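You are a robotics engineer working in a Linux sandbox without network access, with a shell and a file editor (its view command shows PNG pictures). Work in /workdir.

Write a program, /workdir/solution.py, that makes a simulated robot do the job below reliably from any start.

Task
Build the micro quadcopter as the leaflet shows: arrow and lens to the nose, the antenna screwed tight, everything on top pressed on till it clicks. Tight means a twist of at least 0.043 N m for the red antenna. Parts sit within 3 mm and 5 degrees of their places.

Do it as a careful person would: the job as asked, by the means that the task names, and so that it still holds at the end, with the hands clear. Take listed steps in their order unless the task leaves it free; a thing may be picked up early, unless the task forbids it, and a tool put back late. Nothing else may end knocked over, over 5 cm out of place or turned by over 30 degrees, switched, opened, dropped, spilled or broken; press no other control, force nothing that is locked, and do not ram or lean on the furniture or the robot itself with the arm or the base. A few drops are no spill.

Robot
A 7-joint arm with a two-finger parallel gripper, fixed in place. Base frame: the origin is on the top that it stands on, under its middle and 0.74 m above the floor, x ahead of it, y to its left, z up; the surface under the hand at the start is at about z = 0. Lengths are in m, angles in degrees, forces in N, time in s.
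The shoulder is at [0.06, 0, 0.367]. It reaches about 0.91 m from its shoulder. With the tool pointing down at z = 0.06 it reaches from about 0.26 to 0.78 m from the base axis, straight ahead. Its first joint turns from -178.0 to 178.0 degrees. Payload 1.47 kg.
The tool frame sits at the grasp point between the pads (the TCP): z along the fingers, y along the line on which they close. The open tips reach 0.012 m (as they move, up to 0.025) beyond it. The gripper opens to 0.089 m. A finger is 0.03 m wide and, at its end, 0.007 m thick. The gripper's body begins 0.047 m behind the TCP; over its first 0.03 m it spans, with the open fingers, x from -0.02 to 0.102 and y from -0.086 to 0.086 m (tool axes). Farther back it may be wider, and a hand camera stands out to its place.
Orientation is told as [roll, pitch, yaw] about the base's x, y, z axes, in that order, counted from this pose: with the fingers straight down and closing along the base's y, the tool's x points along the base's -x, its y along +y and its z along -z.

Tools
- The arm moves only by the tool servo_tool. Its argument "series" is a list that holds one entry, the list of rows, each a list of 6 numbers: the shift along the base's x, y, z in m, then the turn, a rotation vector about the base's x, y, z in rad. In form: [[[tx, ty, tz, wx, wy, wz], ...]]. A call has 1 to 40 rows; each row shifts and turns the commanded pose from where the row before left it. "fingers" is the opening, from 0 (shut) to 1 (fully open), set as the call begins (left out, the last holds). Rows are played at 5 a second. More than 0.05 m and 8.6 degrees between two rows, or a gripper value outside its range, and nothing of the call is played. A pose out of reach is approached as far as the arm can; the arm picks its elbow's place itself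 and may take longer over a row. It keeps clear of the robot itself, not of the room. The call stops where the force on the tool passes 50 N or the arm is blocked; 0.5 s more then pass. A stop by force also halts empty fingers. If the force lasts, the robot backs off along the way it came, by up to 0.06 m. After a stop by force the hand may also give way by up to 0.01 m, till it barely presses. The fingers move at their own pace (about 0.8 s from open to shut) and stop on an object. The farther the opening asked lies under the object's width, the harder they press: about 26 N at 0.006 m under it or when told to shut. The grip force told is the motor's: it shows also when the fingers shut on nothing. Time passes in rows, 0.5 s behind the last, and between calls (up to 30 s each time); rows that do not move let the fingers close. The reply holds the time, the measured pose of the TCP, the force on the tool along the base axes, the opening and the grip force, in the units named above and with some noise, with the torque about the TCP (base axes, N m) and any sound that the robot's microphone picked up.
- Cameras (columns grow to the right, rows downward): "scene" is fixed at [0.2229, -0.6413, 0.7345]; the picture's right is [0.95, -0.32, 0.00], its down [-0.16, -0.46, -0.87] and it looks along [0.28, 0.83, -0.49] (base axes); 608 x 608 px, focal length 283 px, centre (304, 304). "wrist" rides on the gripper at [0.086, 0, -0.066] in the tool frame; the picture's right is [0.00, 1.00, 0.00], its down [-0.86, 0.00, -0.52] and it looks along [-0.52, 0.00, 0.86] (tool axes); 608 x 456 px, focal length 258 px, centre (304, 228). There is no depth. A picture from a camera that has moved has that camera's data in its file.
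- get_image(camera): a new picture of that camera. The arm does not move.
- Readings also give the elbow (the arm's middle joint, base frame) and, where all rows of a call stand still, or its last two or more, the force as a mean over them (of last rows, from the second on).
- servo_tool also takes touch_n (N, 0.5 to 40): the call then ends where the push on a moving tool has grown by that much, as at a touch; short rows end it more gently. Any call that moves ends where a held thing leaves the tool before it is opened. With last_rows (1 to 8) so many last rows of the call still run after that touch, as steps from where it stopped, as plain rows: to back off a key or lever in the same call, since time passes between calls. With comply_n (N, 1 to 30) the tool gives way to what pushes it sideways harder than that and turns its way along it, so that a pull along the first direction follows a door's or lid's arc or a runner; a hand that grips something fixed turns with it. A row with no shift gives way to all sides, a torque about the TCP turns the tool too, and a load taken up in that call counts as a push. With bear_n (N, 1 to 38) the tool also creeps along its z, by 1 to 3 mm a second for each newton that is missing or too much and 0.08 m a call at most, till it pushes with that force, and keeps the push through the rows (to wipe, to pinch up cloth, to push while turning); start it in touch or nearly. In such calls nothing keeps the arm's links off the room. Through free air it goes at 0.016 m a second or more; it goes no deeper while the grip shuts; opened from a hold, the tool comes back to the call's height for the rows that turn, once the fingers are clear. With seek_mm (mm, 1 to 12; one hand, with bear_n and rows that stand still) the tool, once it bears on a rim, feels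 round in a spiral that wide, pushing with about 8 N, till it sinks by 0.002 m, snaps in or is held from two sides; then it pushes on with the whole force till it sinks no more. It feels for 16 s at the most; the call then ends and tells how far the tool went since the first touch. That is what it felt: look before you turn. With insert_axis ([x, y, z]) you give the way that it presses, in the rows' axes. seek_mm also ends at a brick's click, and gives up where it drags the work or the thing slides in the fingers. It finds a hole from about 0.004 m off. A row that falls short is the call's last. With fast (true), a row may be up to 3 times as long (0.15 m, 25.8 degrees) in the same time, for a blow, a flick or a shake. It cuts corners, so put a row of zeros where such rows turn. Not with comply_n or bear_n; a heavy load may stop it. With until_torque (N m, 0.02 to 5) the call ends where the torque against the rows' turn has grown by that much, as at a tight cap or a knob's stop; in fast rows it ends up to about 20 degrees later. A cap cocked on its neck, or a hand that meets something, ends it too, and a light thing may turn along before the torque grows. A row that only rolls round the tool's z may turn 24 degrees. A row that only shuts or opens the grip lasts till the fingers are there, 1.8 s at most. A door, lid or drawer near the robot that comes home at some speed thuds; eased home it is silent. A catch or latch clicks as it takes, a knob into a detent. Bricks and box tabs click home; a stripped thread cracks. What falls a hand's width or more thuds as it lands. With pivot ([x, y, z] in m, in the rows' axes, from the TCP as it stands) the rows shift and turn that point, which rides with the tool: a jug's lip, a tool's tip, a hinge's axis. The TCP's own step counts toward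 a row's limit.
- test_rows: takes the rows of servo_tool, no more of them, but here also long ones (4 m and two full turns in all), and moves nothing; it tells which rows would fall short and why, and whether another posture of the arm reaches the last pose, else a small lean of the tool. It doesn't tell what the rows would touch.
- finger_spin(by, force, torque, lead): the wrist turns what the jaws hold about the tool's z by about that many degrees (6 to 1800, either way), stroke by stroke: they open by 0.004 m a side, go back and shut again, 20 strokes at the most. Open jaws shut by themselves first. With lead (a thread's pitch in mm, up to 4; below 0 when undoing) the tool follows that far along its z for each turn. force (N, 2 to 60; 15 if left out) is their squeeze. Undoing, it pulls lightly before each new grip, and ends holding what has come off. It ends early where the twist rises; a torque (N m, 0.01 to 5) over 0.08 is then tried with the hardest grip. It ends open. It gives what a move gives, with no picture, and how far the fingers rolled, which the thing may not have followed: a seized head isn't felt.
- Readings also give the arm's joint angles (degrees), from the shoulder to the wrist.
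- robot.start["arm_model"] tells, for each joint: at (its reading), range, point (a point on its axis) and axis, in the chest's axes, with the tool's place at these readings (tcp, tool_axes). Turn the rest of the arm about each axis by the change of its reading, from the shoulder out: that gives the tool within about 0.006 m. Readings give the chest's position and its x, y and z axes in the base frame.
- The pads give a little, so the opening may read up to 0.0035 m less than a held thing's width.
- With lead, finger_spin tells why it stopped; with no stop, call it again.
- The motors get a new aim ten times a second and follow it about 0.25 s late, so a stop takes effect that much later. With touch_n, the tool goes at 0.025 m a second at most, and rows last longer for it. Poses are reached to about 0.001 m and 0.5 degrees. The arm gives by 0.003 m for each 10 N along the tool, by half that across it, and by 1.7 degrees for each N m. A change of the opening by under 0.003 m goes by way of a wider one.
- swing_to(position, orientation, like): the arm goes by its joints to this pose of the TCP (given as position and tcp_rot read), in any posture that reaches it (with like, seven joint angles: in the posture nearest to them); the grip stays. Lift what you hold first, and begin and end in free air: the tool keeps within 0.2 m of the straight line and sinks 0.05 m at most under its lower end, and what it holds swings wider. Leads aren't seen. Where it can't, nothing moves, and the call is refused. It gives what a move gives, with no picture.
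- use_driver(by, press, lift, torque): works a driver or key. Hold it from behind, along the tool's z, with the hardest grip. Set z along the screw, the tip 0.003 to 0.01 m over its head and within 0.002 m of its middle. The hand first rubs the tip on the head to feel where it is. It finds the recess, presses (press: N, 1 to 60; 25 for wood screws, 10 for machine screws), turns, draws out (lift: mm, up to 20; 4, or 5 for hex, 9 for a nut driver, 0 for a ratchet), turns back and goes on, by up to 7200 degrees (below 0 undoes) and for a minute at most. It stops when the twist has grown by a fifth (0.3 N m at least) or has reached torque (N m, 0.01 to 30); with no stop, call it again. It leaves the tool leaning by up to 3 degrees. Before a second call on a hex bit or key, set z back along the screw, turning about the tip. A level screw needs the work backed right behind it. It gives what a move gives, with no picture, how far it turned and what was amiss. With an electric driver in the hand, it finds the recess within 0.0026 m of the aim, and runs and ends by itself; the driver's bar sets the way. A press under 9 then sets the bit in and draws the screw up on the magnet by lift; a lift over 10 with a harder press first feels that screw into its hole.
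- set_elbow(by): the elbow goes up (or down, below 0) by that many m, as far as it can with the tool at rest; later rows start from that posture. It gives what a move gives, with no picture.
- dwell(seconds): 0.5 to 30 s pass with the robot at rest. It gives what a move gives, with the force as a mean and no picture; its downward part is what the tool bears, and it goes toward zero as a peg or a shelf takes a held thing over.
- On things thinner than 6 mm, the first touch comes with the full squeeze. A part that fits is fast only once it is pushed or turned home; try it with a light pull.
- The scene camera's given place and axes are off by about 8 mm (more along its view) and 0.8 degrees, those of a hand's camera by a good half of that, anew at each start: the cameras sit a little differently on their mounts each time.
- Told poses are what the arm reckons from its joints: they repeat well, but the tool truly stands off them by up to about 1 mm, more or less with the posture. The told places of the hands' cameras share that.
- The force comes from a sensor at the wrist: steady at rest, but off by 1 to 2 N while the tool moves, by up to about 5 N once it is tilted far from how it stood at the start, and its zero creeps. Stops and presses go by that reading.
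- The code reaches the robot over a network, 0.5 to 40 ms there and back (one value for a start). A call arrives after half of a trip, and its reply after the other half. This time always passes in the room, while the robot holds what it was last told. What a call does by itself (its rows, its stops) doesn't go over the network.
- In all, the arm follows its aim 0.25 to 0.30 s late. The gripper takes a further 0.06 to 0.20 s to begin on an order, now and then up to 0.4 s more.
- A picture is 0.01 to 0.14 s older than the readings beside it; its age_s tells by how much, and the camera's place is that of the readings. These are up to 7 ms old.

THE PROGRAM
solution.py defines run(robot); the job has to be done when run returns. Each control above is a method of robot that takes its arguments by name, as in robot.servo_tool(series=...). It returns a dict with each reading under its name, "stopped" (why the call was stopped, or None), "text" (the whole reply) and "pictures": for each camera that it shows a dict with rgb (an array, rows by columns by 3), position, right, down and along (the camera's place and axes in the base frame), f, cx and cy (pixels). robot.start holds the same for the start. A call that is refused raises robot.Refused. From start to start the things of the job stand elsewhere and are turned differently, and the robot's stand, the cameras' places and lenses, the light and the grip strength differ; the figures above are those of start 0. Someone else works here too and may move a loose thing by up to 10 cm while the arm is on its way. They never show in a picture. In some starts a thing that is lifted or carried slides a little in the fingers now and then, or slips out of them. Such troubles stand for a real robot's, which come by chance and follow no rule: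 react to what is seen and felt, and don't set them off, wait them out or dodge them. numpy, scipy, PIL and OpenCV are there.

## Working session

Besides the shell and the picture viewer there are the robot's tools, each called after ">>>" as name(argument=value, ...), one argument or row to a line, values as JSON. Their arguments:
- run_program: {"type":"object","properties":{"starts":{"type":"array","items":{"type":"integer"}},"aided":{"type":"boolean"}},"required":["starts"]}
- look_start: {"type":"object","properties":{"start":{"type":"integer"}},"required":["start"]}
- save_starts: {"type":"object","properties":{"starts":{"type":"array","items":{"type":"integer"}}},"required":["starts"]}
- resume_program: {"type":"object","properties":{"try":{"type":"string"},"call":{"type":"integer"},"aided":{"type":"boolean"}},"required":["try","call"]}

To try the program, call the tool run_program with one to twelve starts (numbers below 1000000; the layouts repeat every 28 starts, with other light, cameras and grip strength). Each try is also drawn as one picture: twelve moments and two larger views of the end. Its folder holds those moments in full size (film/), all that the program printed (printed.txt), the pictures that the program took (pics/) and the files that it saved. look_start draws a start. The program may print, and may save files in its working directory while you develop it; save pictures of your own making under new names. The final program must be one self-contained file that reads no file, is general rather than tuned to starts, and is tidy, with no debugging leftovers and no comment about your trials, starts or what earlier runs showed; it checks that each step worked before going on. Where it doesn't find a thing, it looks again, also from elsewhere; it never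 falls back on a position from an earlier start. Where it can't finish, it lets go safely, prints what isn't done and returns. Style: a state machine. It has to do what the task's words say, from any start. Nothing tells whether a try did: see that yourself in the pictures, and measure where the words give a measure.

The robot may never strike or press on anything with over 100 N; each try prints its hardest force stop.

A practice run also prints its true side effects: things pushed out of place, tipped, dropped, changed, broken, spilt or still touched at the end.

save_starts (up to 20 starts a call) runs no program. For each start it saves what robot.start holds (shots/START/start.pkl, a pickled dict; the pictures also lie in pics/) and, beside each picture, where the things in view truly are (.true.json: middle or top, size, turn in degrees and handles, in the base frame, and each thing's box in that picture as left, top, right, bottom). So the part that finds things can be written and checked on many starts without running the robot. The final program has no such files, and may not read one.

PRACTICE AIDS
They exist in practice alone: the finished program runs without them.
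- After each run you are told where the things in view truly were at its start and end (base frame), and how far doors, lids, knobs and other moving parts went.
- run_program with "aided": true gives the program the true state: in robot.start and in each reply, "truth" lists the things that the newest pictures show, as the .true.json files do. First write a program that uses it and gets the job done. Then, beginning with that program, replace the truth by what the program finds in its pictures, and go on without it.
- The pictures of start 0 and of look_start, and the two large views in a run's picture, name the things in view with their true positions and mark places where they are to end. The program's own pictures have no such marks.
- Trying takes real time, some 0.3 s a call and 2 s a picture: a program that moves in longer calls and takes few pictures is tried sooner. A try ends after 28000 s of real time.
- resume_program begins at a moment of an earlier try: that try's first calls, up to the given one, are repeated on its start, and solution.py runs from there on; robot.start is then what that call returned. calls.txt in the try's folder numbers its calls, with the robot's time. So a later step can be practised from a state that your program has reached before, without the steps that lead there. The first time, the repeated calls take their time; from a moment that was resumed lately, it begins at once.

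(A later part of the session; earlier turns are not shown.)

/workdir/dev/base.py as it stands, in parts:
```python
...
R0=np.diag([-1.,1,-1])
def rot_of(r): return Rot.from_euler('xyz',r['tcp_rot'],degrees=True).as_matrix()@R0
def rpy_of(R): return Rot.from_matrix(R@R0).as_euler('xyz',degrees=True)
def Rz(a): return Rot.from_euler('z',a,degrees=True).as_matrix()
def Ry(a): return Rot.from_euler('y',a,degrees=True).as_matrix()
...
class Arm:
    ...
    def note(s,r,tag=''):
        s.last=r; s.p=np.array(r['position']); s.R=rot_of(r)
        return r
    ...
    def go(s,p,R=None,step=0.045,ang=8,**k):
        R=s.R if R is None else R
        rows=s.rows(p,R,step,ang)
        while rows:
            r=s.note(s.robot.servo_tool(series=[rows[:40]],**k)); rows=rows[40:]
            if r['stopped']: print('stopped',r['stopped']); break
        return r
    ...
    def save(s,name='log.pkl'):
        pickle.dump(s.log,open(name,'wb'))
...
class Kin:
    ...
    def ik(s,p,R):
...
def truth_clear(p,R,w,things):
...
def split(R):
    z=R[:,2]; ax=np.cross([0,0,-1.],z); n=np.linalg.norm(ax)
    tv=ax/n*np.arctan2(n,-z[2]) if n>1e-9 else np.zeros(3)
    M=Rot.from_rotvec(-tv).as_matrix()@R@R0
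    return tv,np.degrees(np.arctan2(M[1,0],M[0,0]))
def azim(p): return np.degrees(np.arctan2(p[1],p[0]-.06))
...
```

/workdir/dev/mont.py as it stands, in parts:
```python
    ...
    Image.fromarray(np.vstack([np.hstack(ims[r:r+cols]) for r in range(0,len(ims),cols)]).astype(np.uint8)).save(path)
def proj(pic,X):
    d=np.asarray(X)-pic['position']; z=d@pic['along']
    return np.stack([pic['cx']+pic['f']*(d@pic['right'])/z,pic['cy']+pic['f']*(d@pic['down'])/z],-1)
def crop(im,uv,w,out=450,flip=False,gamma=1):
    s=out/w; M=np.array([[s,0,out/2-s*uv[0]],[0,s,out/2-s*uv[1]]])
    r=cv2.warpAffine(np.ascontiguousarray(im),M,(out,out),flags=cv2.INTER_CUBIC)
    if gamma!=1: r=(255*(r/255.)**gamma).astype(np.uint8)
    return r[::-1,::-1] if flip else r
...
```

View /workdir/tmp/m.png

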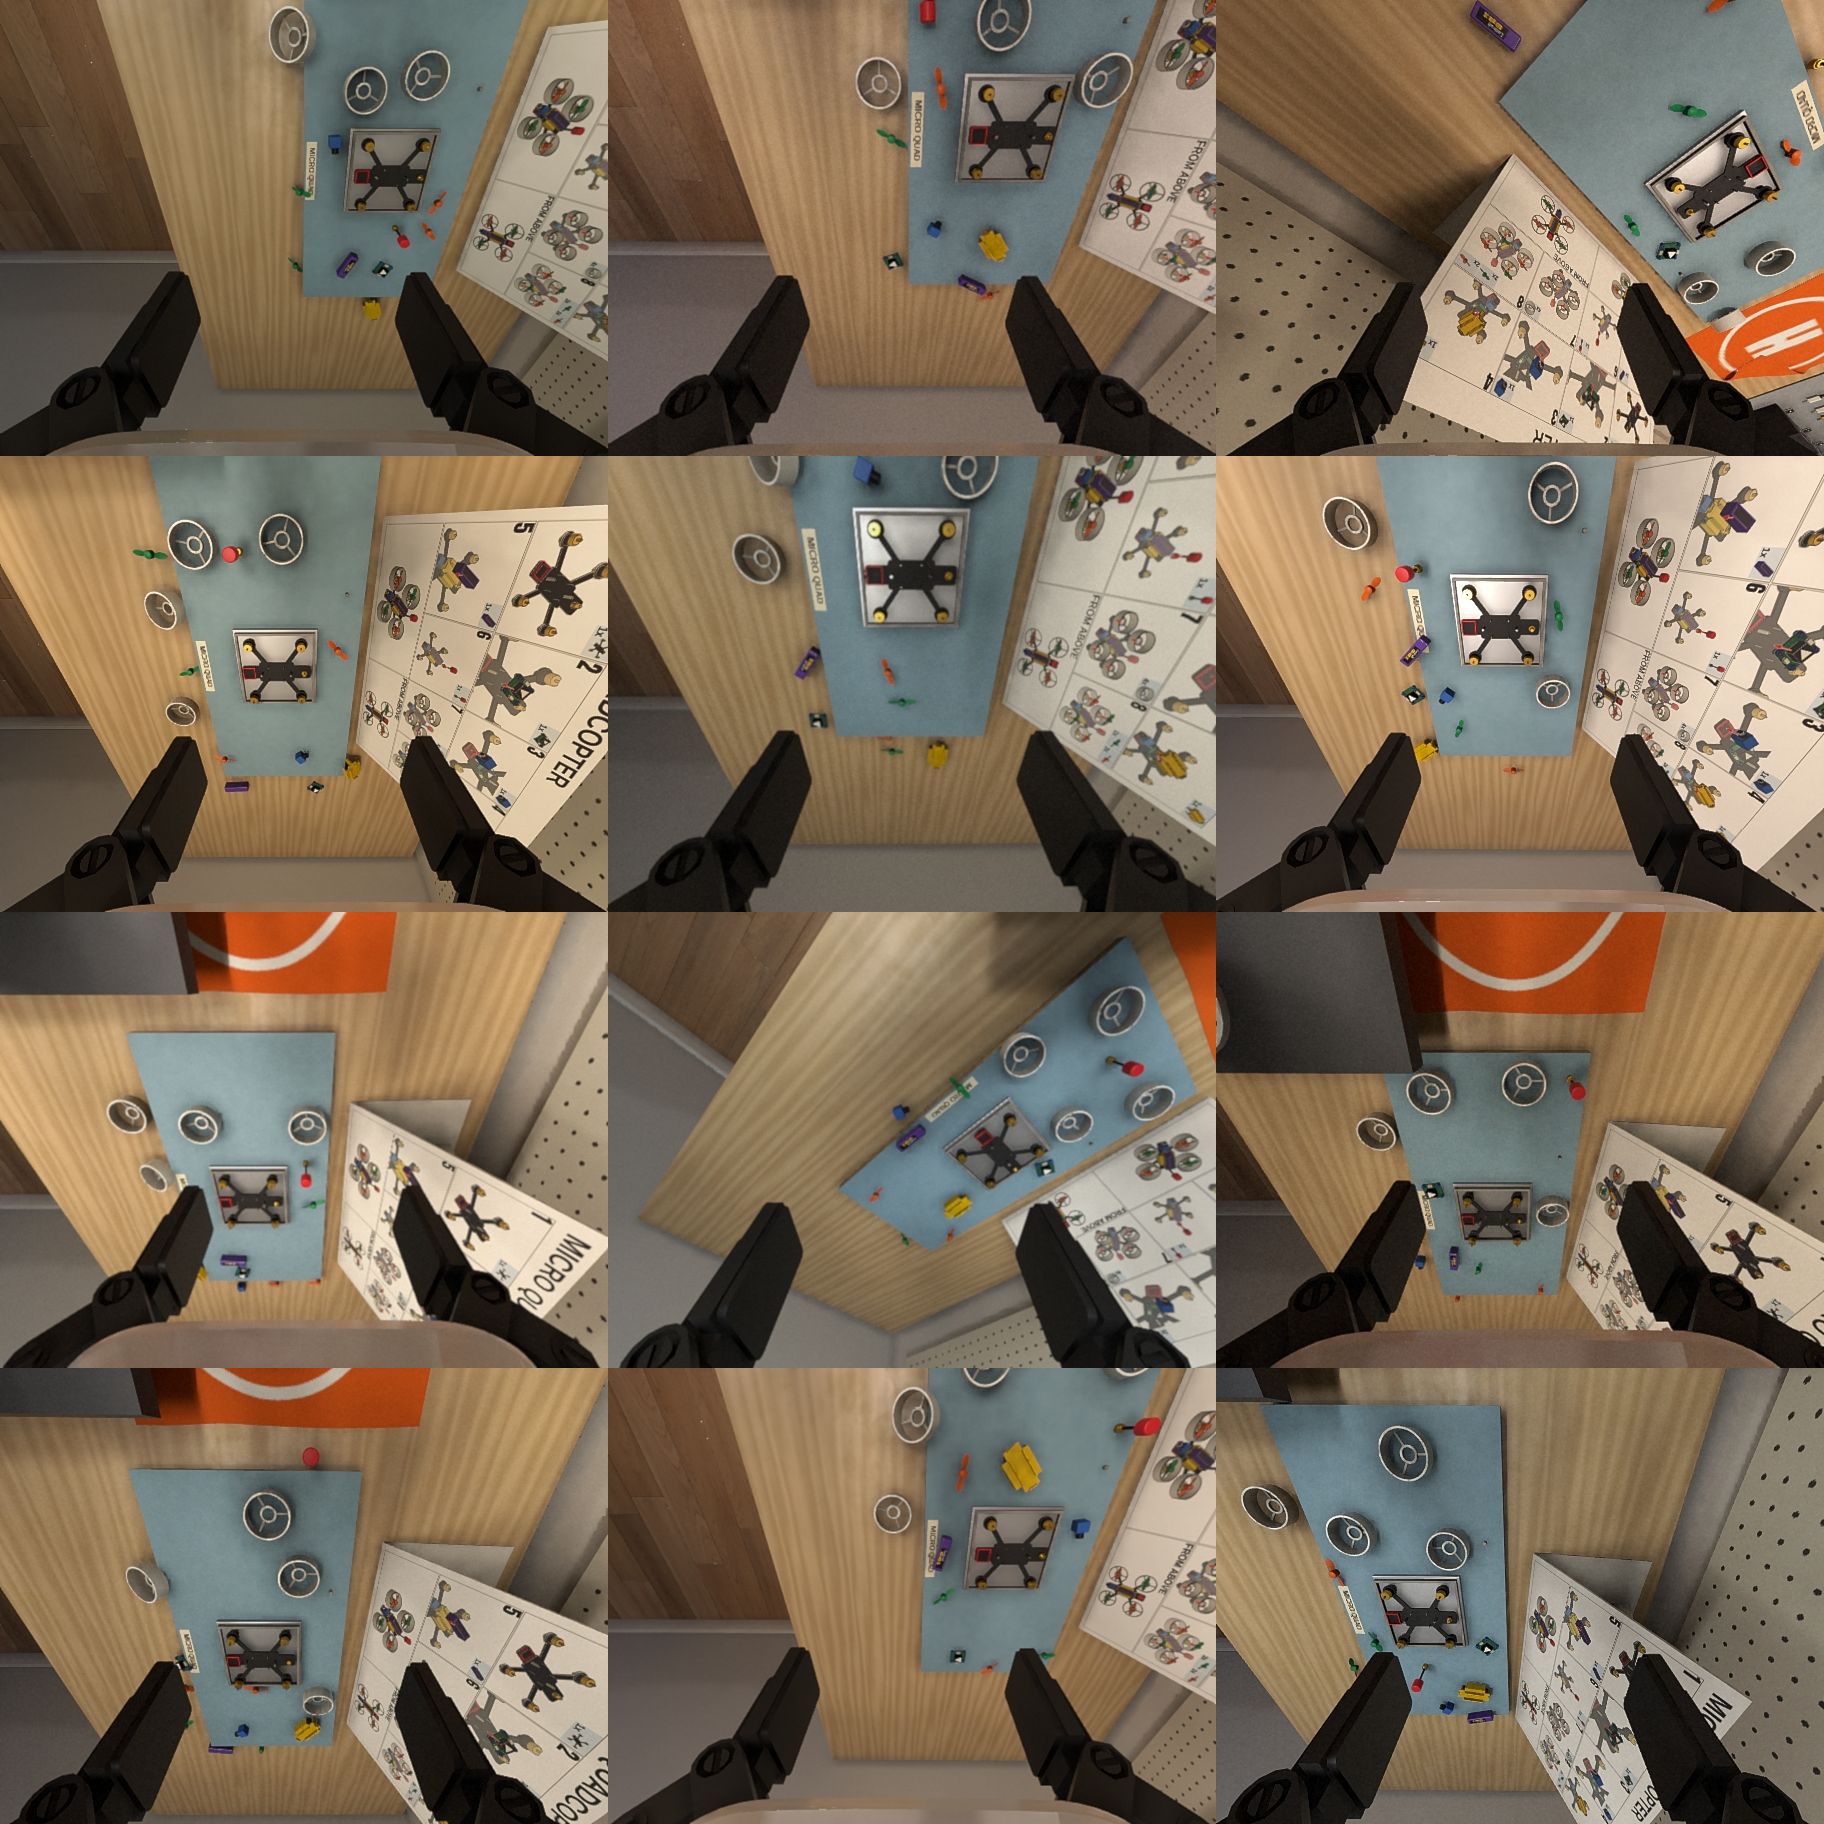

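```bash
cd /workdir; cat > tmp/mnt.py <<'E'
import sys,pickle; sys.path.insert(0,'dev')
from base import *
np.set_printoptions(precision=2,suppress=True)
for i in range(40):
    s=pickle.load(open(f'shots/{i}/start.pkl','rb')); w=s['pictures']['wrist']; R=rot_of(s)
    C=np.array([w['right'],w['down'],w['along']]).T
    print(i,R.T@(np.array(w['position'])-s['position'])*1000,Rot.from_matrix(R.T@C).as_euler('xyz',degrees=True),w['f'],w['cx'],w['cy'],s['chest position'])
print({k:v for k,v in s.items() if k!='pictures'}); print(w.keys())
E
python tmp/mnt.py; head -30 runs/007_start0/printed.txt | cut -c1-200
```

```text
0 [ 85.2   -0.75 -66.3 ] [-31.12   0.01  89.92] 257.6 304.0 228.0 [0.0, -0.0002, 0.3671]
1 [ 85.4   -0.65 -66.2 ] [-31.03   0.03  89.95] 257.6 304.0 228.0 [-0.0, -0.0001, 0.367]
2 [ 85.81  -0.8  -66.15] [-31.13  -0.12  89.86] 257.6 304.0 228.0 [-0.0001, -0.0001, 0.3671]
3 [ 86.98   0.75 -66.45] [-30.99  -0.03  90.13] 257.6 304.0 228.0 [0.0001, 0.0, 0.3671]
4 [ 85.4   0.6 -66.1] [-31.13   0.01  90.12] 257.6 304.0 228.0 [0.0, 0.0, 0.3669]
5 [ 86.83   0.8  -65.9 ] [-31.17  -0.08  90.08] 257.6 304.0 228.0 [0.0001, -0.0001, 0.3668]
6 [ 85.9   -1.25 -66.  ] [-31.16   0.01  89.99] 257.6 304.0 228.0 [0.0001, 0.0001, 0.3671]
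7 [ 84.7   -0.91 -64.4 ] [-31.16   0.04  89.95] 257.6 304.0 228.0 [-0.0, 0.0, 0.3669]
8 [ 86.2  -1.  -65.9] [-31.16  -0.05  89.95] 257.6 304.0 228.0 [-0.0, 0.0002, 0.3671]
9 [ 87.6  -0.6 -66.3] [-31.14  -0.05  90.05] 257.6 304.0 228.0 [0.0002, 0.0001, 0.3669]
10 [ 85.9   0.8 -66.3] [-31.18   0.02  90.06] 257.6 304.0 228.0 [-0.0001, -0.0, 0.3669]
11 [ 86.1    0.85 -66.1 ] [-31.13   0.    89.93] 257.6 304.0 228.0 [-0.0, 0.0001, 0.367]
12 [ 86.2    1.35 -66.1 ] [-31.14  -0.01  90.05] 257.6 304.0 228.0 [0.0, -0.0001, 0.367]
13 [ 85.3   0.  -66. ] [-31.13   0.02  89.92] 257.6 304.0 228.0 [0.0001, 0.0, 0.3669]
14 [ 85.   -0.3 -66.5] [-31.14  -0.15  90.02] 257.6 304.0 228.0 [-0.0, 0.0001, 0.367]
15 [ 87.02  -1.   -66.25] [-31.15  -0.05  90.  ] 257.6 304.0 228.0 [-0.0001, -0.0002, 0.3671]
16 [ 87.32  -0.3  -66.05] [-31.22   0.21  90.06] 257.6 304.0 228.0 [-0.0001, -0.0001, 0.367]
17 [ 87.7   -0.08 -66.3 ] [-31.11  -0.05  89.95] 257.6 304.0 228.0 [-0.0, -0.0, 0.3669]
18 [ 86.4   -0.65 -66.2 ] [-31.15   0.01  89.93] 257.6 304.0 228.0 [0.0001, -0.0001, 0.3672]
19 [ 87.4    0.15 -66.1 ] [-31.2    0.07  89.98] 257.6 304.0 228.0 [0.0002, -0.0001, 0.367]
20 [ 86.4    0.95 -66.1 ] [-31.1   -0.01  90.03] 257.6 304.0 228.0 [-0.0, 0.0001, 0.3669]
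21 [ 85.42  -0.2  -65.95] [-31.25   0.05  90.04] 257.6 304.0 228.0 [0.0, -0.0001, 0.367]
22 [ 85.5   -1.15 -66.2 ] [-31.17  -0.08  89.92] 257.6 304.0 228.0 [-0.0001, 0.0, 0.3669]
23 [ 88.3   -0.95 -64.7 ] [-31.14   0.07  90.04] 257.6 304.0 228.0 [0.0001, -0.0, 0.3671]
24 [ 87.6   0.  -66.1] [-31.19  -0.05  90.11] 257.6 304.0 228.0 [0.0, -0.0001, 0.367]
25 [ 86.5    0.75 -66.2 ] [-31.16   0.05  90.04] 257.6 304.0 228.0 [-0.0001, 0.0, 0.3669]
26 [ 82.1   1.1 -58.5] [-31.14   0.04  90.1 ] 257.6 304.0 228.0 [0.0, -0.0001, 0.3669]
27 [ 85.3    1.25 -66.3 ] [-31.05  -0.03  90.  ] 257.6 304.0 228.0 [-0.0001, -0.0, 0.367]
28 [ 87.    0.8 -66.4] [-31.18  -0.01  89.98] 257.6 304.0 228.0 [0.0002, 0.0, 0.3669]
29 [ 86.8  -1.1 -66. ] [-31.13   0.02  90.05] 257.6 304.0 228.0 [0.0, 0.0001, 0.3669]
30 [ 85.48  -1.36 -65.95] [-31.19   0.14  89.86] 257.6 304.0 228.0 [-0.0, -0.0002, 0.3668]
31 [ 86.2  -1.3 -66.1] [-31.09  -0.02  89.98] 257.6 304.0 228.0 [-0.0001, -0.0, 0.3669]
32 [ 87.6    0.15 -66.1 ] [-31.08   0.03  89.91] 257.6 304.0 228.0 [-0.0001, 0.0002, 0.3671]
33 [ 87.18  -0.85 -65.95] [-31.15  -0.    90.1 ] 257.6 304.0 228.0 [-0.0, 0.0001, 0.367]
34 [ 87.6   0.6 -66. ] [-31.12  -0.07  89.99] 257.6 304.0 228.0 [-0.0001, -0.0, 0.3668]
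35 [ 85.1   0.1 -66.2] [-31.14   0.01  89.98] 257.6 304.0 228.0 [0.0002, 0.0001, 0.3671]
36 [ 87.   -0.6 -66.4] [-31.1    0.03  90.02] 257.6 304.0 228.0 [0.0, -0.0, 0.367]
37 [ 85.3   -0.32 -66.3 ] [-31.09   0.02  89.95] 257.6 304.0 228.0 [0.0001, -0.0, 0.3671]
38 [ 87.2    0.65 -66.2 ] [-31.12  -0.07  89.99] 257.6 304.0 228.0 [0.0001, 0.0001, 0.367]
39 [ 85.8  -1.4 -66.1] [-31.26   0.04  89.9 ] 257.6 304.0 228.0 [0.0003, -0.0001, 0.3669]
{'stopped': None, 'text': 'clock: 0.0\nposition: [0.4446, -0.1288, 0.3625]\ntcp_rot: [0.0, 0.0, 0.0]\nforce: [0.0, 0.0, 0.0]\nmoment: [0.0, 0.0, 0.0]\ngrip_width: 0.0888\nfinger_force: 0.0\njoint angles: [-103.4, -46.2, 64.3, 122.1, 40.8, 84.1, 126.8]\nelbow: [0.1508, 0.1791, 0.5859]\nchest position: [0.0003, -0.0001, 0.3669]\nchest axes: [[1.0, -0.0004, 0.0], [0.0004, 1.0, 0.0], [0.0, 0.0, 1.0]]', 'clock': 0.0, 'position': [0.4446, -0.1288, 0.3625], 'tcp_rot': [0.0, 0.0, 0.0], 'force': [0.0, 0.0, 0.0], 'moment': [0.0, 0.0, 0.0], 'grip_width': 0.0888, 'finger_force': 0.0, 'joint angles': [-103.4, -46.2, 64.3, 122.1, 40.8, 84.1, 126.8], 'elbow': [0.1508, 0.1791, 0.5859], 'chest position': [0.0003, -0.0001, 0.3669], 'chest axes': [[1.0, -0.0004, 0.0], [0.0004, 1.0, 0.0], [0.0, 0.0, 1.0]], 'arm_model': {'at': [-103.36, -46.16, 64.32, 122.08, 40.84, 84.1, 126.76], 'range': [[-175.0, 175.0], [-116.0, 118.0], [-175.0, 175.0], [-3.0, 181.0], [-175.0, 175.0], [-95.0, 178.0], [-175.0, 175.0]], 'point': [[0.06, 0.0, 0.0], [0.06, 0.0, 0.0], [0.1088, 0.2056, 0.203], [0.1512, 0.1793, 0.2194], [0.3994, -0.068, 0.2424], [0.3994, -0.068, 0.2424], [0.445, -0.1288, 0.1454]], 'axis': [[0.0, 0.0, 1.0], [0.9729, -0.231, 0.0], [0.1666, 0.7017, 0.6927], [0.5658, 0.5073, -0.65], [0.5957, -0.7966, -0.1031], [0.8009, 0.5988, 0.0006], [0.0003, 0.0006, -1.0]], 'slides':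 [False, False, False, False, False, False, False], 'tcp': [0.445, -0.1287, -0.0044], 'tool_axes': [[-1.0, -0.0005, -0.0003], [-0.0005, 1.0, 0.0006], [0.0003, 0.0006, -1.0]]}}
dict_keys(['position', 'right', 'down', 'along', 'f', 'cx', 'cy', 'age_s', 'rgb'])
== green flight controller
at [0.8 0.  0.7] [-0.3, -0.1, -0.1] {}
grip 0.0326 26.4 [-0.2, -0.2, 0.1] {'mean force': [-0.26, -0.12, -0.04]}
[ 0.  -0.5 11. ] cmd 10.6 [-0.4  0.  -0.1] [0.03, -0.06, 0.0] 0.0326 {}
[ 0.1 -0.2  9.6] cmd 9.6 [ 0.1  0.3 -0.6] [-0.01, 0.01, 0.0] 0.0326 {}
[ 0.1 -0.4  8.6] cmd 8.6 [ 0.   0.2 -0.2] [0.01, 0.0, -0.01] 0.0326 {}
[-0.1 -0.3  7.4] cmd 7.6 [-0.4 -0.1 -0.5] [0.06, -0.07, 0.0] 0.0326 {}
[ 0.2 -0.1  5.2] cmd 5.6 [-0.2  0.1 -0.1] [0.03, -0.03, 0.0] 0.0326 {}
[-0.1 -0.1  4.2] cmd 3.6 [-0.1  0.3 -0.3] [-0.01, -0.02, 0.01] 0.0326 {}
[0.1 0.  3.3] cmd 2.6 [-0.1  0.4 -0.4] [-0.02, -0.02, 0.01] 0.0326 {}
[0.1 0.  2. ] cmd 1.6 [-0.1  0.  -0.4] [0.03, -0.01, 0.01] 0.0326 {}
[0.2 0.  1. ] cmd 0.6 [ 0.1 -0.2 -0.4] [0.06, 0.02, 0.0] 0.0326 {}
[ 0.3 -0.1  0.2] cmd -0.4 [-0.2 -0.3  0.4] [0.03, -0.04, 0.0] 0.0326 {}
[ 0.3 -0.1  0.2] cmd -1.4 [-0.9 -1.1  2.5] [0.08, -0.05, 0.0] 0.0326 {}
[ 0.3 -0.1  0.2] cmd -2.4 [-1.6 -1.8  5. ] [0.05, -0.04, 0.01] 0.0326 {}
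[ 0.4 -0.1  0.1] cmd -3.4 [-2.6 -2.6  7.7] [0.08, -0.05, 0.01] 0.0326 {}
[ 0.4 -0.1  0.1] cmd -4.4 [-3.4 -3.4 10.1] [0.1, -0.06, 0.02] 0.0326 {}
[ 0.4 -0.1  0.1] cmd -5.4 [-4.6 -4.2 12.7] [0.1, -0.1, 0.0] 0.0326 {}
[ 0.4 -0.1 -0.1] cmd -6.4 [-5.2 -4.6 15.1] [0.05, -0.08, 0.0] 0.0326 {}
[ 0.5 -0.1 -0.1] cmd -7.4 [-6.  -5.3 18. ] [0.01, -0.03, 0.0] 0.0326 {}
[ 0.5 -0.1 -0.2] cmd -8.4 [-6.6 -6.1 20.5] [-0.01, 0.05, 0.01] 0.0326 {}
[ 0.6  0.  -0.2] cmd -9.4 [-7.3 -6.8 23.1] [-0.02, 0.1, 0.01] 0.0326 {}
 pull [ 0.6  0.  -0.2] [-6.4 -5.8 20.5] {}
 pull [ 0.6  0.  -0.2] [-4.6 -4.2 14.7] {}
 pull [ 0.6  0.  -0.2] [-3.4 -3.6 12.9] {}
 pull [ 0.6  0.  -0.2] [-2.6 -2.5  7.7] {}
 pull [ 0.6  0.  -0.2] [-1.6 -1.6  5.5] {}
 pull [ 0.5  0.  -0.2] [ 0.  -0.3  0.3] {}
 pull [0.3 0.  1.7] [-0.2  0.3 -0.2] {}
[{'name': 'green flight controller', 'centre': [0.375, 0.28, 0.044], 'size': [0.033, 0.033, 0.013], 'yaw': 0.0, 'tilt': 0, 'foot_top_z': [0.037, 0.051]}, {'name': 'carbon frame', 'centre': [0.375, 0.2
```

```bash
cd /workdir; cp solution.py dev/exp007.py; cat dev/base.py > solution.py; cat >> solution.py <<'E'
def run(robot):
    a=Arm(robot); K=Kin(robot.start); t0=time.time()
    things={}
    def add(T):
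        for x in T: things[(x['name'],tuple(np.round(x['centre'],2)))]=x
    add(robot.start['truth'])
    def shot(tag):
        r=robot.get_image(camera='wrist'); add(r['truth'])
        a.log.append((tag,{k:v for k,v in a.last.items() if k not in('pictures','truth')},r))
    a.log.append(('start',robot.start,None))
    fr=[x for x in things.values() if 'frame' in x['name']]
    fr=fr[0]; F=np.array(fr['centre']); Y=Rz(fr['yaw'])
    def ok(p,R,m=.02):
        q,g=K.ik(p,R); return g and q[3]<148 and truth_clear(p,R,.088,things.values())>m
    p=F+Y@[0,-.06,0]; p[2]=.30; R=Rz(azim(p)+180)@R0
    q,g=K.ik(p,R)
    try: r=a.note(robot.swing_to(position=list(p),orientation=list(rpy_of(R)),like=list(q))); print(r['text'])
    except robot.Refused as e: print('refused',e); a.go(p,R)
    shot('top')
    r=robot.test_rows(series=[[[0.3,0,0,0,0,0],[.3,0,0,0,0,0]]]); print({k:v for k,v in r.items() if k not in('pictures','truth')})
    for dx in (-.18,.2):
        p=F+Y@[dx,-.07,0]; p[2]=.24
        for d in (180,150,210,120,240,90,270):
            R=Rz(azim(p)+d)@R0
            if ok(p,R): a.go(p,R); shot('survey'); break
    a.go(np.r_[F[:2]+(Y@[0,-.03,0])[:2],.2])
    for d in (100,180,260):
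        p=F.copy(); p[2]=.115; R=Rz(azim(p)+d)@R0
        if ok(p,R,.01): a.go(p,R); shot('frame')
    parts=[x for x in things.values() if any(k in x['name'] for k in('duct','propeller','antenna','blue camera','cover','battery','controller'))]
    seen=[]
    while parts:
        x=min(parts,key=lambda x:np.linalg.norm(np.array(x['centre'][:2])-a.p[:2])); parts.remove(x); c=np.array(x['centre'])
        if any(np.linalg.norm(c-s)<.012 for s in seen): continue
        seen.append(c); opts=[]
        for d in range(70,291,20):
            for lean in (0,15,30,-15):
              for back in (0,.04):
                az=azim(c); R=Rz(az)@Ry(-lean)@Rz(d)@R0; p=c-R[:,2]*.11+Y@[0,-back,0]; p[2]=max(p[2],.115)
                if ok(p,R): opts.append((d,p,R)); break
              else: continue
              break
        if not opts: print('no view',x); continue
        cur=(split(a.R)[1]-azim(a.p))%360
        o1=min(opts,key=lambda o:abs(o[0]-cur)); o2=min(opts,key=lambda o:abs(abs(o[0]-o1[0])-60)+abs(o[0]-180)*.1)
        for o in (o1,o2):
            if np.linalg.norm(o[1]-a.p)>.12: a.go((o[1]+a.p)/2*[1,1,0]+[0,0,.17]+Y@[0,-.03,0])
            r=a.go(o[1],o[2]); shot((x['name'],x['centre']))
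            if np.linalg.norm(a.p-o[1])>.004: print('short',x['name'],r['text'])
    a.log.append(('things',list(things.values()),None))
    print('clock',a.last['clock'],'real',time.time()-t0)
    a.save()
E
```

```text
(no output)
```

>>> run_program(
  starts=[21,17,25,2],
  aided=true,
)

```text
start 21: the program ran to its end; ended at 68 s after 67 calls; force stops 0; side effects: none; picture: runs/008_start21/film.png
truly, at the start (base frame, m): green flight controller middle [0.585, 0.216, 0.025], turned 88.0 degrees; blue camera middle [0.828, 0.128, 0.01], turned 105.0 degrees; yellow cover middle [0.628, 0.105, 0.013], turned 166.0 degrees; slim purple battery middle [0.519, 0.377, 0.028], turned 70.0 degrees; red antenna middle [0.315, 0.387, 0.048], turned 129.0 degrees; white duct middle [0.521, 0.129, 0.024], turned 176.0 degrees; white duct middle [0.299, 0.102, 0.011], turned 171.0 degrees; white duct middle [0.175, 0.375, 0.025], turned 144.0 degrees; white duct middle [0.335, 0.305, 0.029], turned 0.0 degrees; orange propeller middle [0.786, 0.35, 0.007], turned 104.0 degrees; orange propeller middle [0.739, 0.415, 0.025], turned -105.0 degrees; green propeller middle [0.706, 0.226, 0.025], turned 58.0 degrees; green propeller middle [0.461, 0.173, 0.025], turned -81.0 degrees; carbon frame middle [0.475, 0.28, 0.042], turned 0.0 degrees; blue jig board middle [0.475, 0.28, 0.017], turned 0.0 degrees
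truly, at the end (base frame, m): green flight controller middle [0.585, 0.216, 0.025], turned 88.0 degrees; blue camera middle [0.828, 0.128, 0.01], turned 105.0 degrees; yellow cover middle [0.628, 0.105, 0.013], turned 166.0 degrees; slim purple battery middle [0.519, 0.377, 0.028], turned 70.0 degrees; red antenna middle [0.315, 0.387, 0.048], turned 129.0 degrees; white duct middle [0.521, 0.129, 0.024], turned 176.0 degrees; white duct middle [0.299, 0.102, 0.011], turned 171.0 degrees; white duct middle [0.175, 0.375, 0.025], turned 144.0 degrees; white duct middle [0.335, 0.305, 0.029], turned 0.0 degrees; orange propeller middle [0.786, 0.35, 0.007], turned 104.0 degrees; orange propeller middle [0.739, 0.415, 0.025], turned -105.0 degrees; green propeller middle [0.706, 0.226, 0.025], turned 58.0 degrees; green propeller middle [0.461, 0.173, 0.025], turned -81.0 degrees; landing pad middle [-0.02, 0.316, 0.001], its own corners [[-0.187, 0.159, 0.001], [0.14, 0.155, 0.001], [0.139, 0.485, 0.001], [-0.043, 0.375, 0.001]], 88% lying open; quadcopter leaflet middle [0.458, 0.542, 0.133], turned 0.0 degrees; carbon frame middle [0.475, 0.28, 0.042], turned 0.0 degrees
clock: 3.3
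position: [0.4753, 0.2208, 0.3002]
tcp_rot: [-0.2, 0.0, -151.8]
force: [0.8, -0.1, 0.3]
moment: [0.02, 0.1, 0.0]
grip_width: 0.0889
finger_force: 0.0
joint angles: [18.5, 1.7, 9.5, 119.5, -0.1, 58.8, -0.2]
elbow: [0.1149, 0.0271, 0.658]
chest position: [0.0, -0.0001, 0.367]
chest axes: [[1.0, 0.0, 0.0], [0.0, 1.0, 0.0], [0.0, 0.0, 1.0]]
{'stopped': None, 'text': 'would fall short: row 1, 2 (row 1: the arm is stretched; short by 0.051 m and 0.0 degrees; no clear posture reaches the last pose from here)', 'would fall short': 'row 1, 2 (row 1: the arm is stretched; short by 0.051 m and 0.0 degrees; no clear posture reaches the last pose from here)'}
no view {'name': 'white duct', 'centre': [0.299, 0.102, 0.011], 'size': [0.058, 0.057, 0.022], 'yaw': 171.0, 'tilt': 0, 'foot_top_z': [0.0, 0.022]}
clock 68.0 real 95.12366724014282

start 17: the program crashed; ended at 0 s after 0 calls; force stops 0; side effects: none; picture: runs/008_start17/film.png
truly, at the start (base frame, m): green flight controller middle [0.65, 0.288, 0.025], turned -18.0 degrees; blue camera middle [0.207, 0.366, 0.028], turned 122.0 degrees; yellow cover middle [0.518, 0.114, 0.024], turned -21.0 degrees; slim purple battery middle [0.701, 0.114, 0.009], turned 117.0 degrees; red antenna middle [0.611, 0.389, 0.048], turned 140.0 degrees; white duct middle [0.425, 0.097, 0.011], turned 5.0 degrees; white duct middle [0.305, 0.317, 0.029], turned -45.0 degrees; white duct middle [0.185, 0.305, 0.029], turned 0.0 degrees; white duct middle [0.332, 0.106, 0.011], turned -118.0 degrees; orange propeller middle [0.745, 0.217, 0.007], turned 3.0 degrees; orange propeller middle [0.615, 0.119, 0.007], turned -2.0 degrees; green propeller middle [0.443, 0.382, 0.025], turned 124.0 degrees; green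 propeller middle [0.666, 0.396, 0.025], turned -98.0 degrees
truly, at the end (base frame, m): green flight controller middle [0.65, 0.288, 0.025], turned -18.0 degrees; blue camera middle [0.207, 0.366, 0.028], turned 122.0 degrees; yellow cover middle [0.518, 0.114, 0.024], turned -21.0 degrees; slim purple battery middle [0.701, 0.114, 0.009], turned 117.0 degrees; red antenna middle [0.611, 0.389, 0.048], turned 140.0 degrees; white duct middle [0.425, 0.097, 0.011], turned 5.0 degrees; white duct middle [0.305, 0.317, 0.029], turned -45.0 degrees; white duct middle [0.185, 0.305, 0.029], turned 0.0 degrees; white duct middle [0.332, 0.106, 0.011], turned -118.0 degrees; orange propeller middle [0.745, 0.217, 0.007], turned 3.0 degrees; orange propeller middle [0.615, 0.119, 0.007], turned -2.0 degrees; green propeller middle [0.443, 0.382, 0.025], turned 124.0 degrees; green propeller middle [0.666, 0.396, 0.025], turned -98.0 degrees
Traceback (most recent call last):
  File "solution.py", line 111, in run
    fr=fr[0]; F=np.array(fr['centre']); Y=Rz(fr['yaw'])
       ~~^^^
IndexError: list index out of range

start 25: the program crashed; ended at 0 s after 0 calls; force stops 0; side effects: none; picture: runs/008_start25/film.png
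truly, at the start (base frame, m): green flight controller middle [0.288, -0.705, 0.007], turned -79.0 degrees; blue camera middle [0.345, -0.223, 0.028], turned 125.0 degrees; yellow cover middle [0.112, -0.466, 0.013], turned 128.0 degrees; slim purple battery middle [0.236, -0.612, 0.028], turned -80.0 degrees; red antenna middle [0.324, -0.138, 0.048], turned -41.0 degrees; white duct middle [0.205, -0.135, 0.029], turned -90.0 degrees; white duct middle [0.115, -0.353, 0.02], turned -126.0 degrees; white duct middle [0.224, -0.228, 0.029], turned -35.0 degrees; white duct middle [0.093, -0.21, 0.011], turned -79.0 degrees; orange propeller middle [0.137, -0.682, 0.007], turned -155.0 degrees; orange propeller middle [0.087, -0.621, 0.007], turned -109.0 degrees; green propeller middle [0.338, -0.719, 0.007], turned 157.0 degrees; green propeller middle [0.393, -0.43, 0.025], turned 121.0 degrees
truly, at the end (base frame, m): green flight controller middle [0.288, -0.705, 0.007], turned -79.0 degrees; blue camera middle [0.345, -0.223, 0.028], turned 125.0 degrees; yellow cover middle [0.112, -0.466, 0.013], turned 128.0 degrees; slim purple battery middle [0.236, -0.612, 0.028], turned -80.0 degrees; red antenna middle [0.324, -0.138, 0.048], turned -41.0 degrees; white duct middle [0.205, -0.135, 0.029], turned -90.0 degrees; white duct middle [0.115, -0.353, 0.02], turned -126.0 degrees; white duct middle [0.224, -0.228, 0.029], turned -35.0 degrees; white duct middle [0.093, -0.21, 0.011], turned -79.0 degrees; orange propeller middle [0.137, -0.682, 0.007], turned -155.0 degrees; orange propeller middle [0.087, -0.621, 0.007], turned -109.0 degrees; green propeller middle [0.338, -0.719, 0.007], turned 157.0 degrees; green propeller middle [0.393, -0.43,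 0.025], turned 121.0 degrees
Traceback (most recent call last):
  File "solution.py", line 111, in run
    fr=fr[0]; F=np.array(fr['centre']); Y=Rz(fr['yaw'])
       ~~^^^
IndexError: list index out of range

start 2: the program crashed; ended at 27 s after 25 calls; force stops 0; side effects: none; picture: runs/008_start2/film.png
truly, at the start (base frame, m): green flight controller middle [0.568, 0.11, 0.007], turned 21.0 degrees; blue camera middle [0.476, 0.185, 0.028], turned -116.0 degrees; yellow cover middle [0.509, 0.287, 0.031], turned 123.0 degrees; slim purple battery middle [0.607, 0.264, 0.028], turned 149.0 degrees; red antenna middle [0.175, 0.16, 0.027], turned -86.0 degrees; white duct middle [0.202, 0.245, 0.029], turned -22.0 degrees; white duct middle [0.266, 0.102, 0.011], turned 90.0 degrees; white duct middle [0.261, 0.381, 0.029], turned -86.0 degrees; orange propeller middle [0.659, 0.313, 0.007], turned -62.0 degrees; orange propeller middle [0.271, 0.182, 0.025], turned 15.0 degrees; green propeller middle [0.337, 0.115, 0.007], turned -119.0 degrees; carbon frame middle [0.325, 0.28, 0.042], turned 0.0 degrees; blue jig board middle [0.325, 0.28, 0.017], turned 0.0 degrees
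truly, at the end (base frame, m): green flight controller middle [0.568, 0.11, 0.007], turned 21.0 degrees; blue camera middle [0.476, 0.185, 0.028], turned -116.0 degrees; yellow cover middle [0.509, 0.287, 0.031], turned 123.0 degrees; slim purple battery middle [0.607, 0.264, 0.028], turned 149.0 degrees; red antenna middle [0.175, 0.16, 0.027], turned -86.0 degrees; white duct middle [0.202, 0.245, 0.029], turned -22.0 degrees; white duct middle [0.266, 0.102, 0.011], turned 90.0 degrees; white duct middle [0.085, 0.305, 0.029], turned 0.0 degrees; white duct middle [0.261, 0.381, 0.029], turned -86.0 degrees; orange propeller middle [0.659, 0.313, 0.007], turned -62.0 degrees; orange propeller middle [0.271, 0.182, 0.025], turned 15.0 degrees; green propeller middle [0.126, 0.229, 0.025], turned 132.0 degrees; green propeller middle [0.337, 0.115, 0.007], turned -119.0 degrees; carbon frame middle [0.325, 0.28, 0.042], turned 0.0 degrees; blue jig board middle [0.325, 0.28, 0.017], turned 0.0 degrees; landing pad middle [-0.17, 0.317, 0.001], its own corners [[-0.337, 0.159, 0.001], [-0.01, 0.155, 0.001], [-0.011, 0.485, 0.001], [-0.193, 0.375, 0.001]], 88% lying open
clock: 3.4
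position: [0.3247, 0.2197, 0.2997]
tcp_rot: [0.0, 0.1, -140.6]
force: [-0.3, 0.3, 0.0]
moment: [-0.05, -0.04, 0.0]
grip_width: 0.0888
finger_force: 0.1
joint angles: [37.4, -22.9, 2.1, 144.1, 1.0, 58.7, -0.5]
elbow: [0.007, -0.0379, 0.657]
chest position: [-0.0001, -0.0001, 0.3671]
chest axes: [[1.0, 0.0, 0.0], [0.0, 1.0, 0.0], [0.0, 0.0, 1.0]]
{'stopped': None, 'text': 'would fall short: row 2 (row 2: the arm is stretched; short by 0.201 m and 0.0 degrees; no clear posture reaches the last pose from here)', 'would fall short': 'row 2 (row 2: the arm is stretched; short by 0.201 m and 0.0 degrees; no clear posture reaches the last pose from here)'}
no view {'name': 'orange propeller', 'centre': [0.271, 0.182, 0.025], 'size': [0.049, 0.012, 0.013], 'yaw': 15.0, 'tilt': 0, 'foot_top_z': [0.018, 0.031]}
no view {'name': 'green propeller', 'centre': [0.126, 0.229, 0.025], 'size': [0.049, 0.012, 0.013], 'yaw': 132.0, 'tilt': 0, 'foot_top_z': [0.018, 0.031]}
no view {'name': 'red antenna', 'centre': [0.175, 0.16, 0.027], 'size': [0.018, 0.018, 0.059], 'yaw': -86.0, 'tilt': 91, 'foot_top_z': [0.014, 0.04]}
no view {'name': 'white duct', 'centre': [0.266, 0.102, 0.011], 'size': [0.058, 0.057, 0.022], 'yaw': 90.0, 'tilt': 0, 'foot_top_z': [0.0, 0.022]}
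Traceback (most recent call last):
  File "solution.py", line 139, in run
    if ok(p,R): opts.append((d,p,R)); break
       ~~^^^^^
  File "solution.py", line 113, in ok
    q,g=K.ik(p,R); return g and q[3]<148 and truth_clear(p,R,.088,things.values())>m
                                             ~~~~~~~~~~~^^^^^^^^^^^^^^^^^^^^^^^^^^
  File "solution.py", line 77, in truth_clear
    Q=(P-t['centre'])@Rz(t['yaw'])
                         ~^^^^^^^
KeyError: 'yaw'
```

```bash
cd /workdir; python - <<'E'
s=open('solution.py').read()
b=open('tmp/board.py').read(); b=b[b.index('def find_board'):b.index("if __name__")]
m=open('dev/mont.py').read(); m=m[m.index('def proj'):m.index('def crop')]
s=s.replace('def run(robot):','import cv2\n'+m+b+'def run(robot):')
s=s.replace("for x in T: things[(x['name'],tuple(np.round(x['centre'],2)))]=x","for x in T:\n            if 'yaw' in x: things[(x['name'],tuple(np.round(x['centre'],2)))]=x")
s=s.replace("""    fr=[x for x in things.values() if 'frame' in x['name']]
    fr=fr[0]; F=np.array(fr['centre']); Y=Rz(fr['yaw'])
""","""    b=find_board(robot.start['pictures'].values()); F=np.array([b[1],b[2],0]); Y=np.eye(3)
""")
s=s.replace("p=F+Y@[0,-.06,0]; p[2]=.30","p=F.copy(); p[2]=.30").replace("; print(r['text'])\n    except","\n    except")
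s=s.replace("""    r=robot.test_rows(series=[[[0.3,0,0,0,0,0],[.3,0,0,0,0,0]]]); print({k:v for k,v in r.items() if k not in('pictures','truth')})
""","""    fr=[x for x in things.values() if 'frame' in x['name']][0]; F=np.array(fr['centre']); Y=Rz(fr['yaw'])
""")
s=s.replace("q[3]<148","q[3]>32").replace("print('no view',x)","print('no view',x['name'],c)").replace("for back in (0,.04):","for back in (0,.04,.07j,-.07j):").replace("Y@[0,-back,0]","Y@[np.imag(back),-np.real(back),0]").replace("print('short',x['name'],r['text'])","print('short',x['name'],o[1].round(3),a.p,r['text'].split('\\n')[-1][:200])")
open('solution.py','w').write(s)
E
```

```text
(no output)
```

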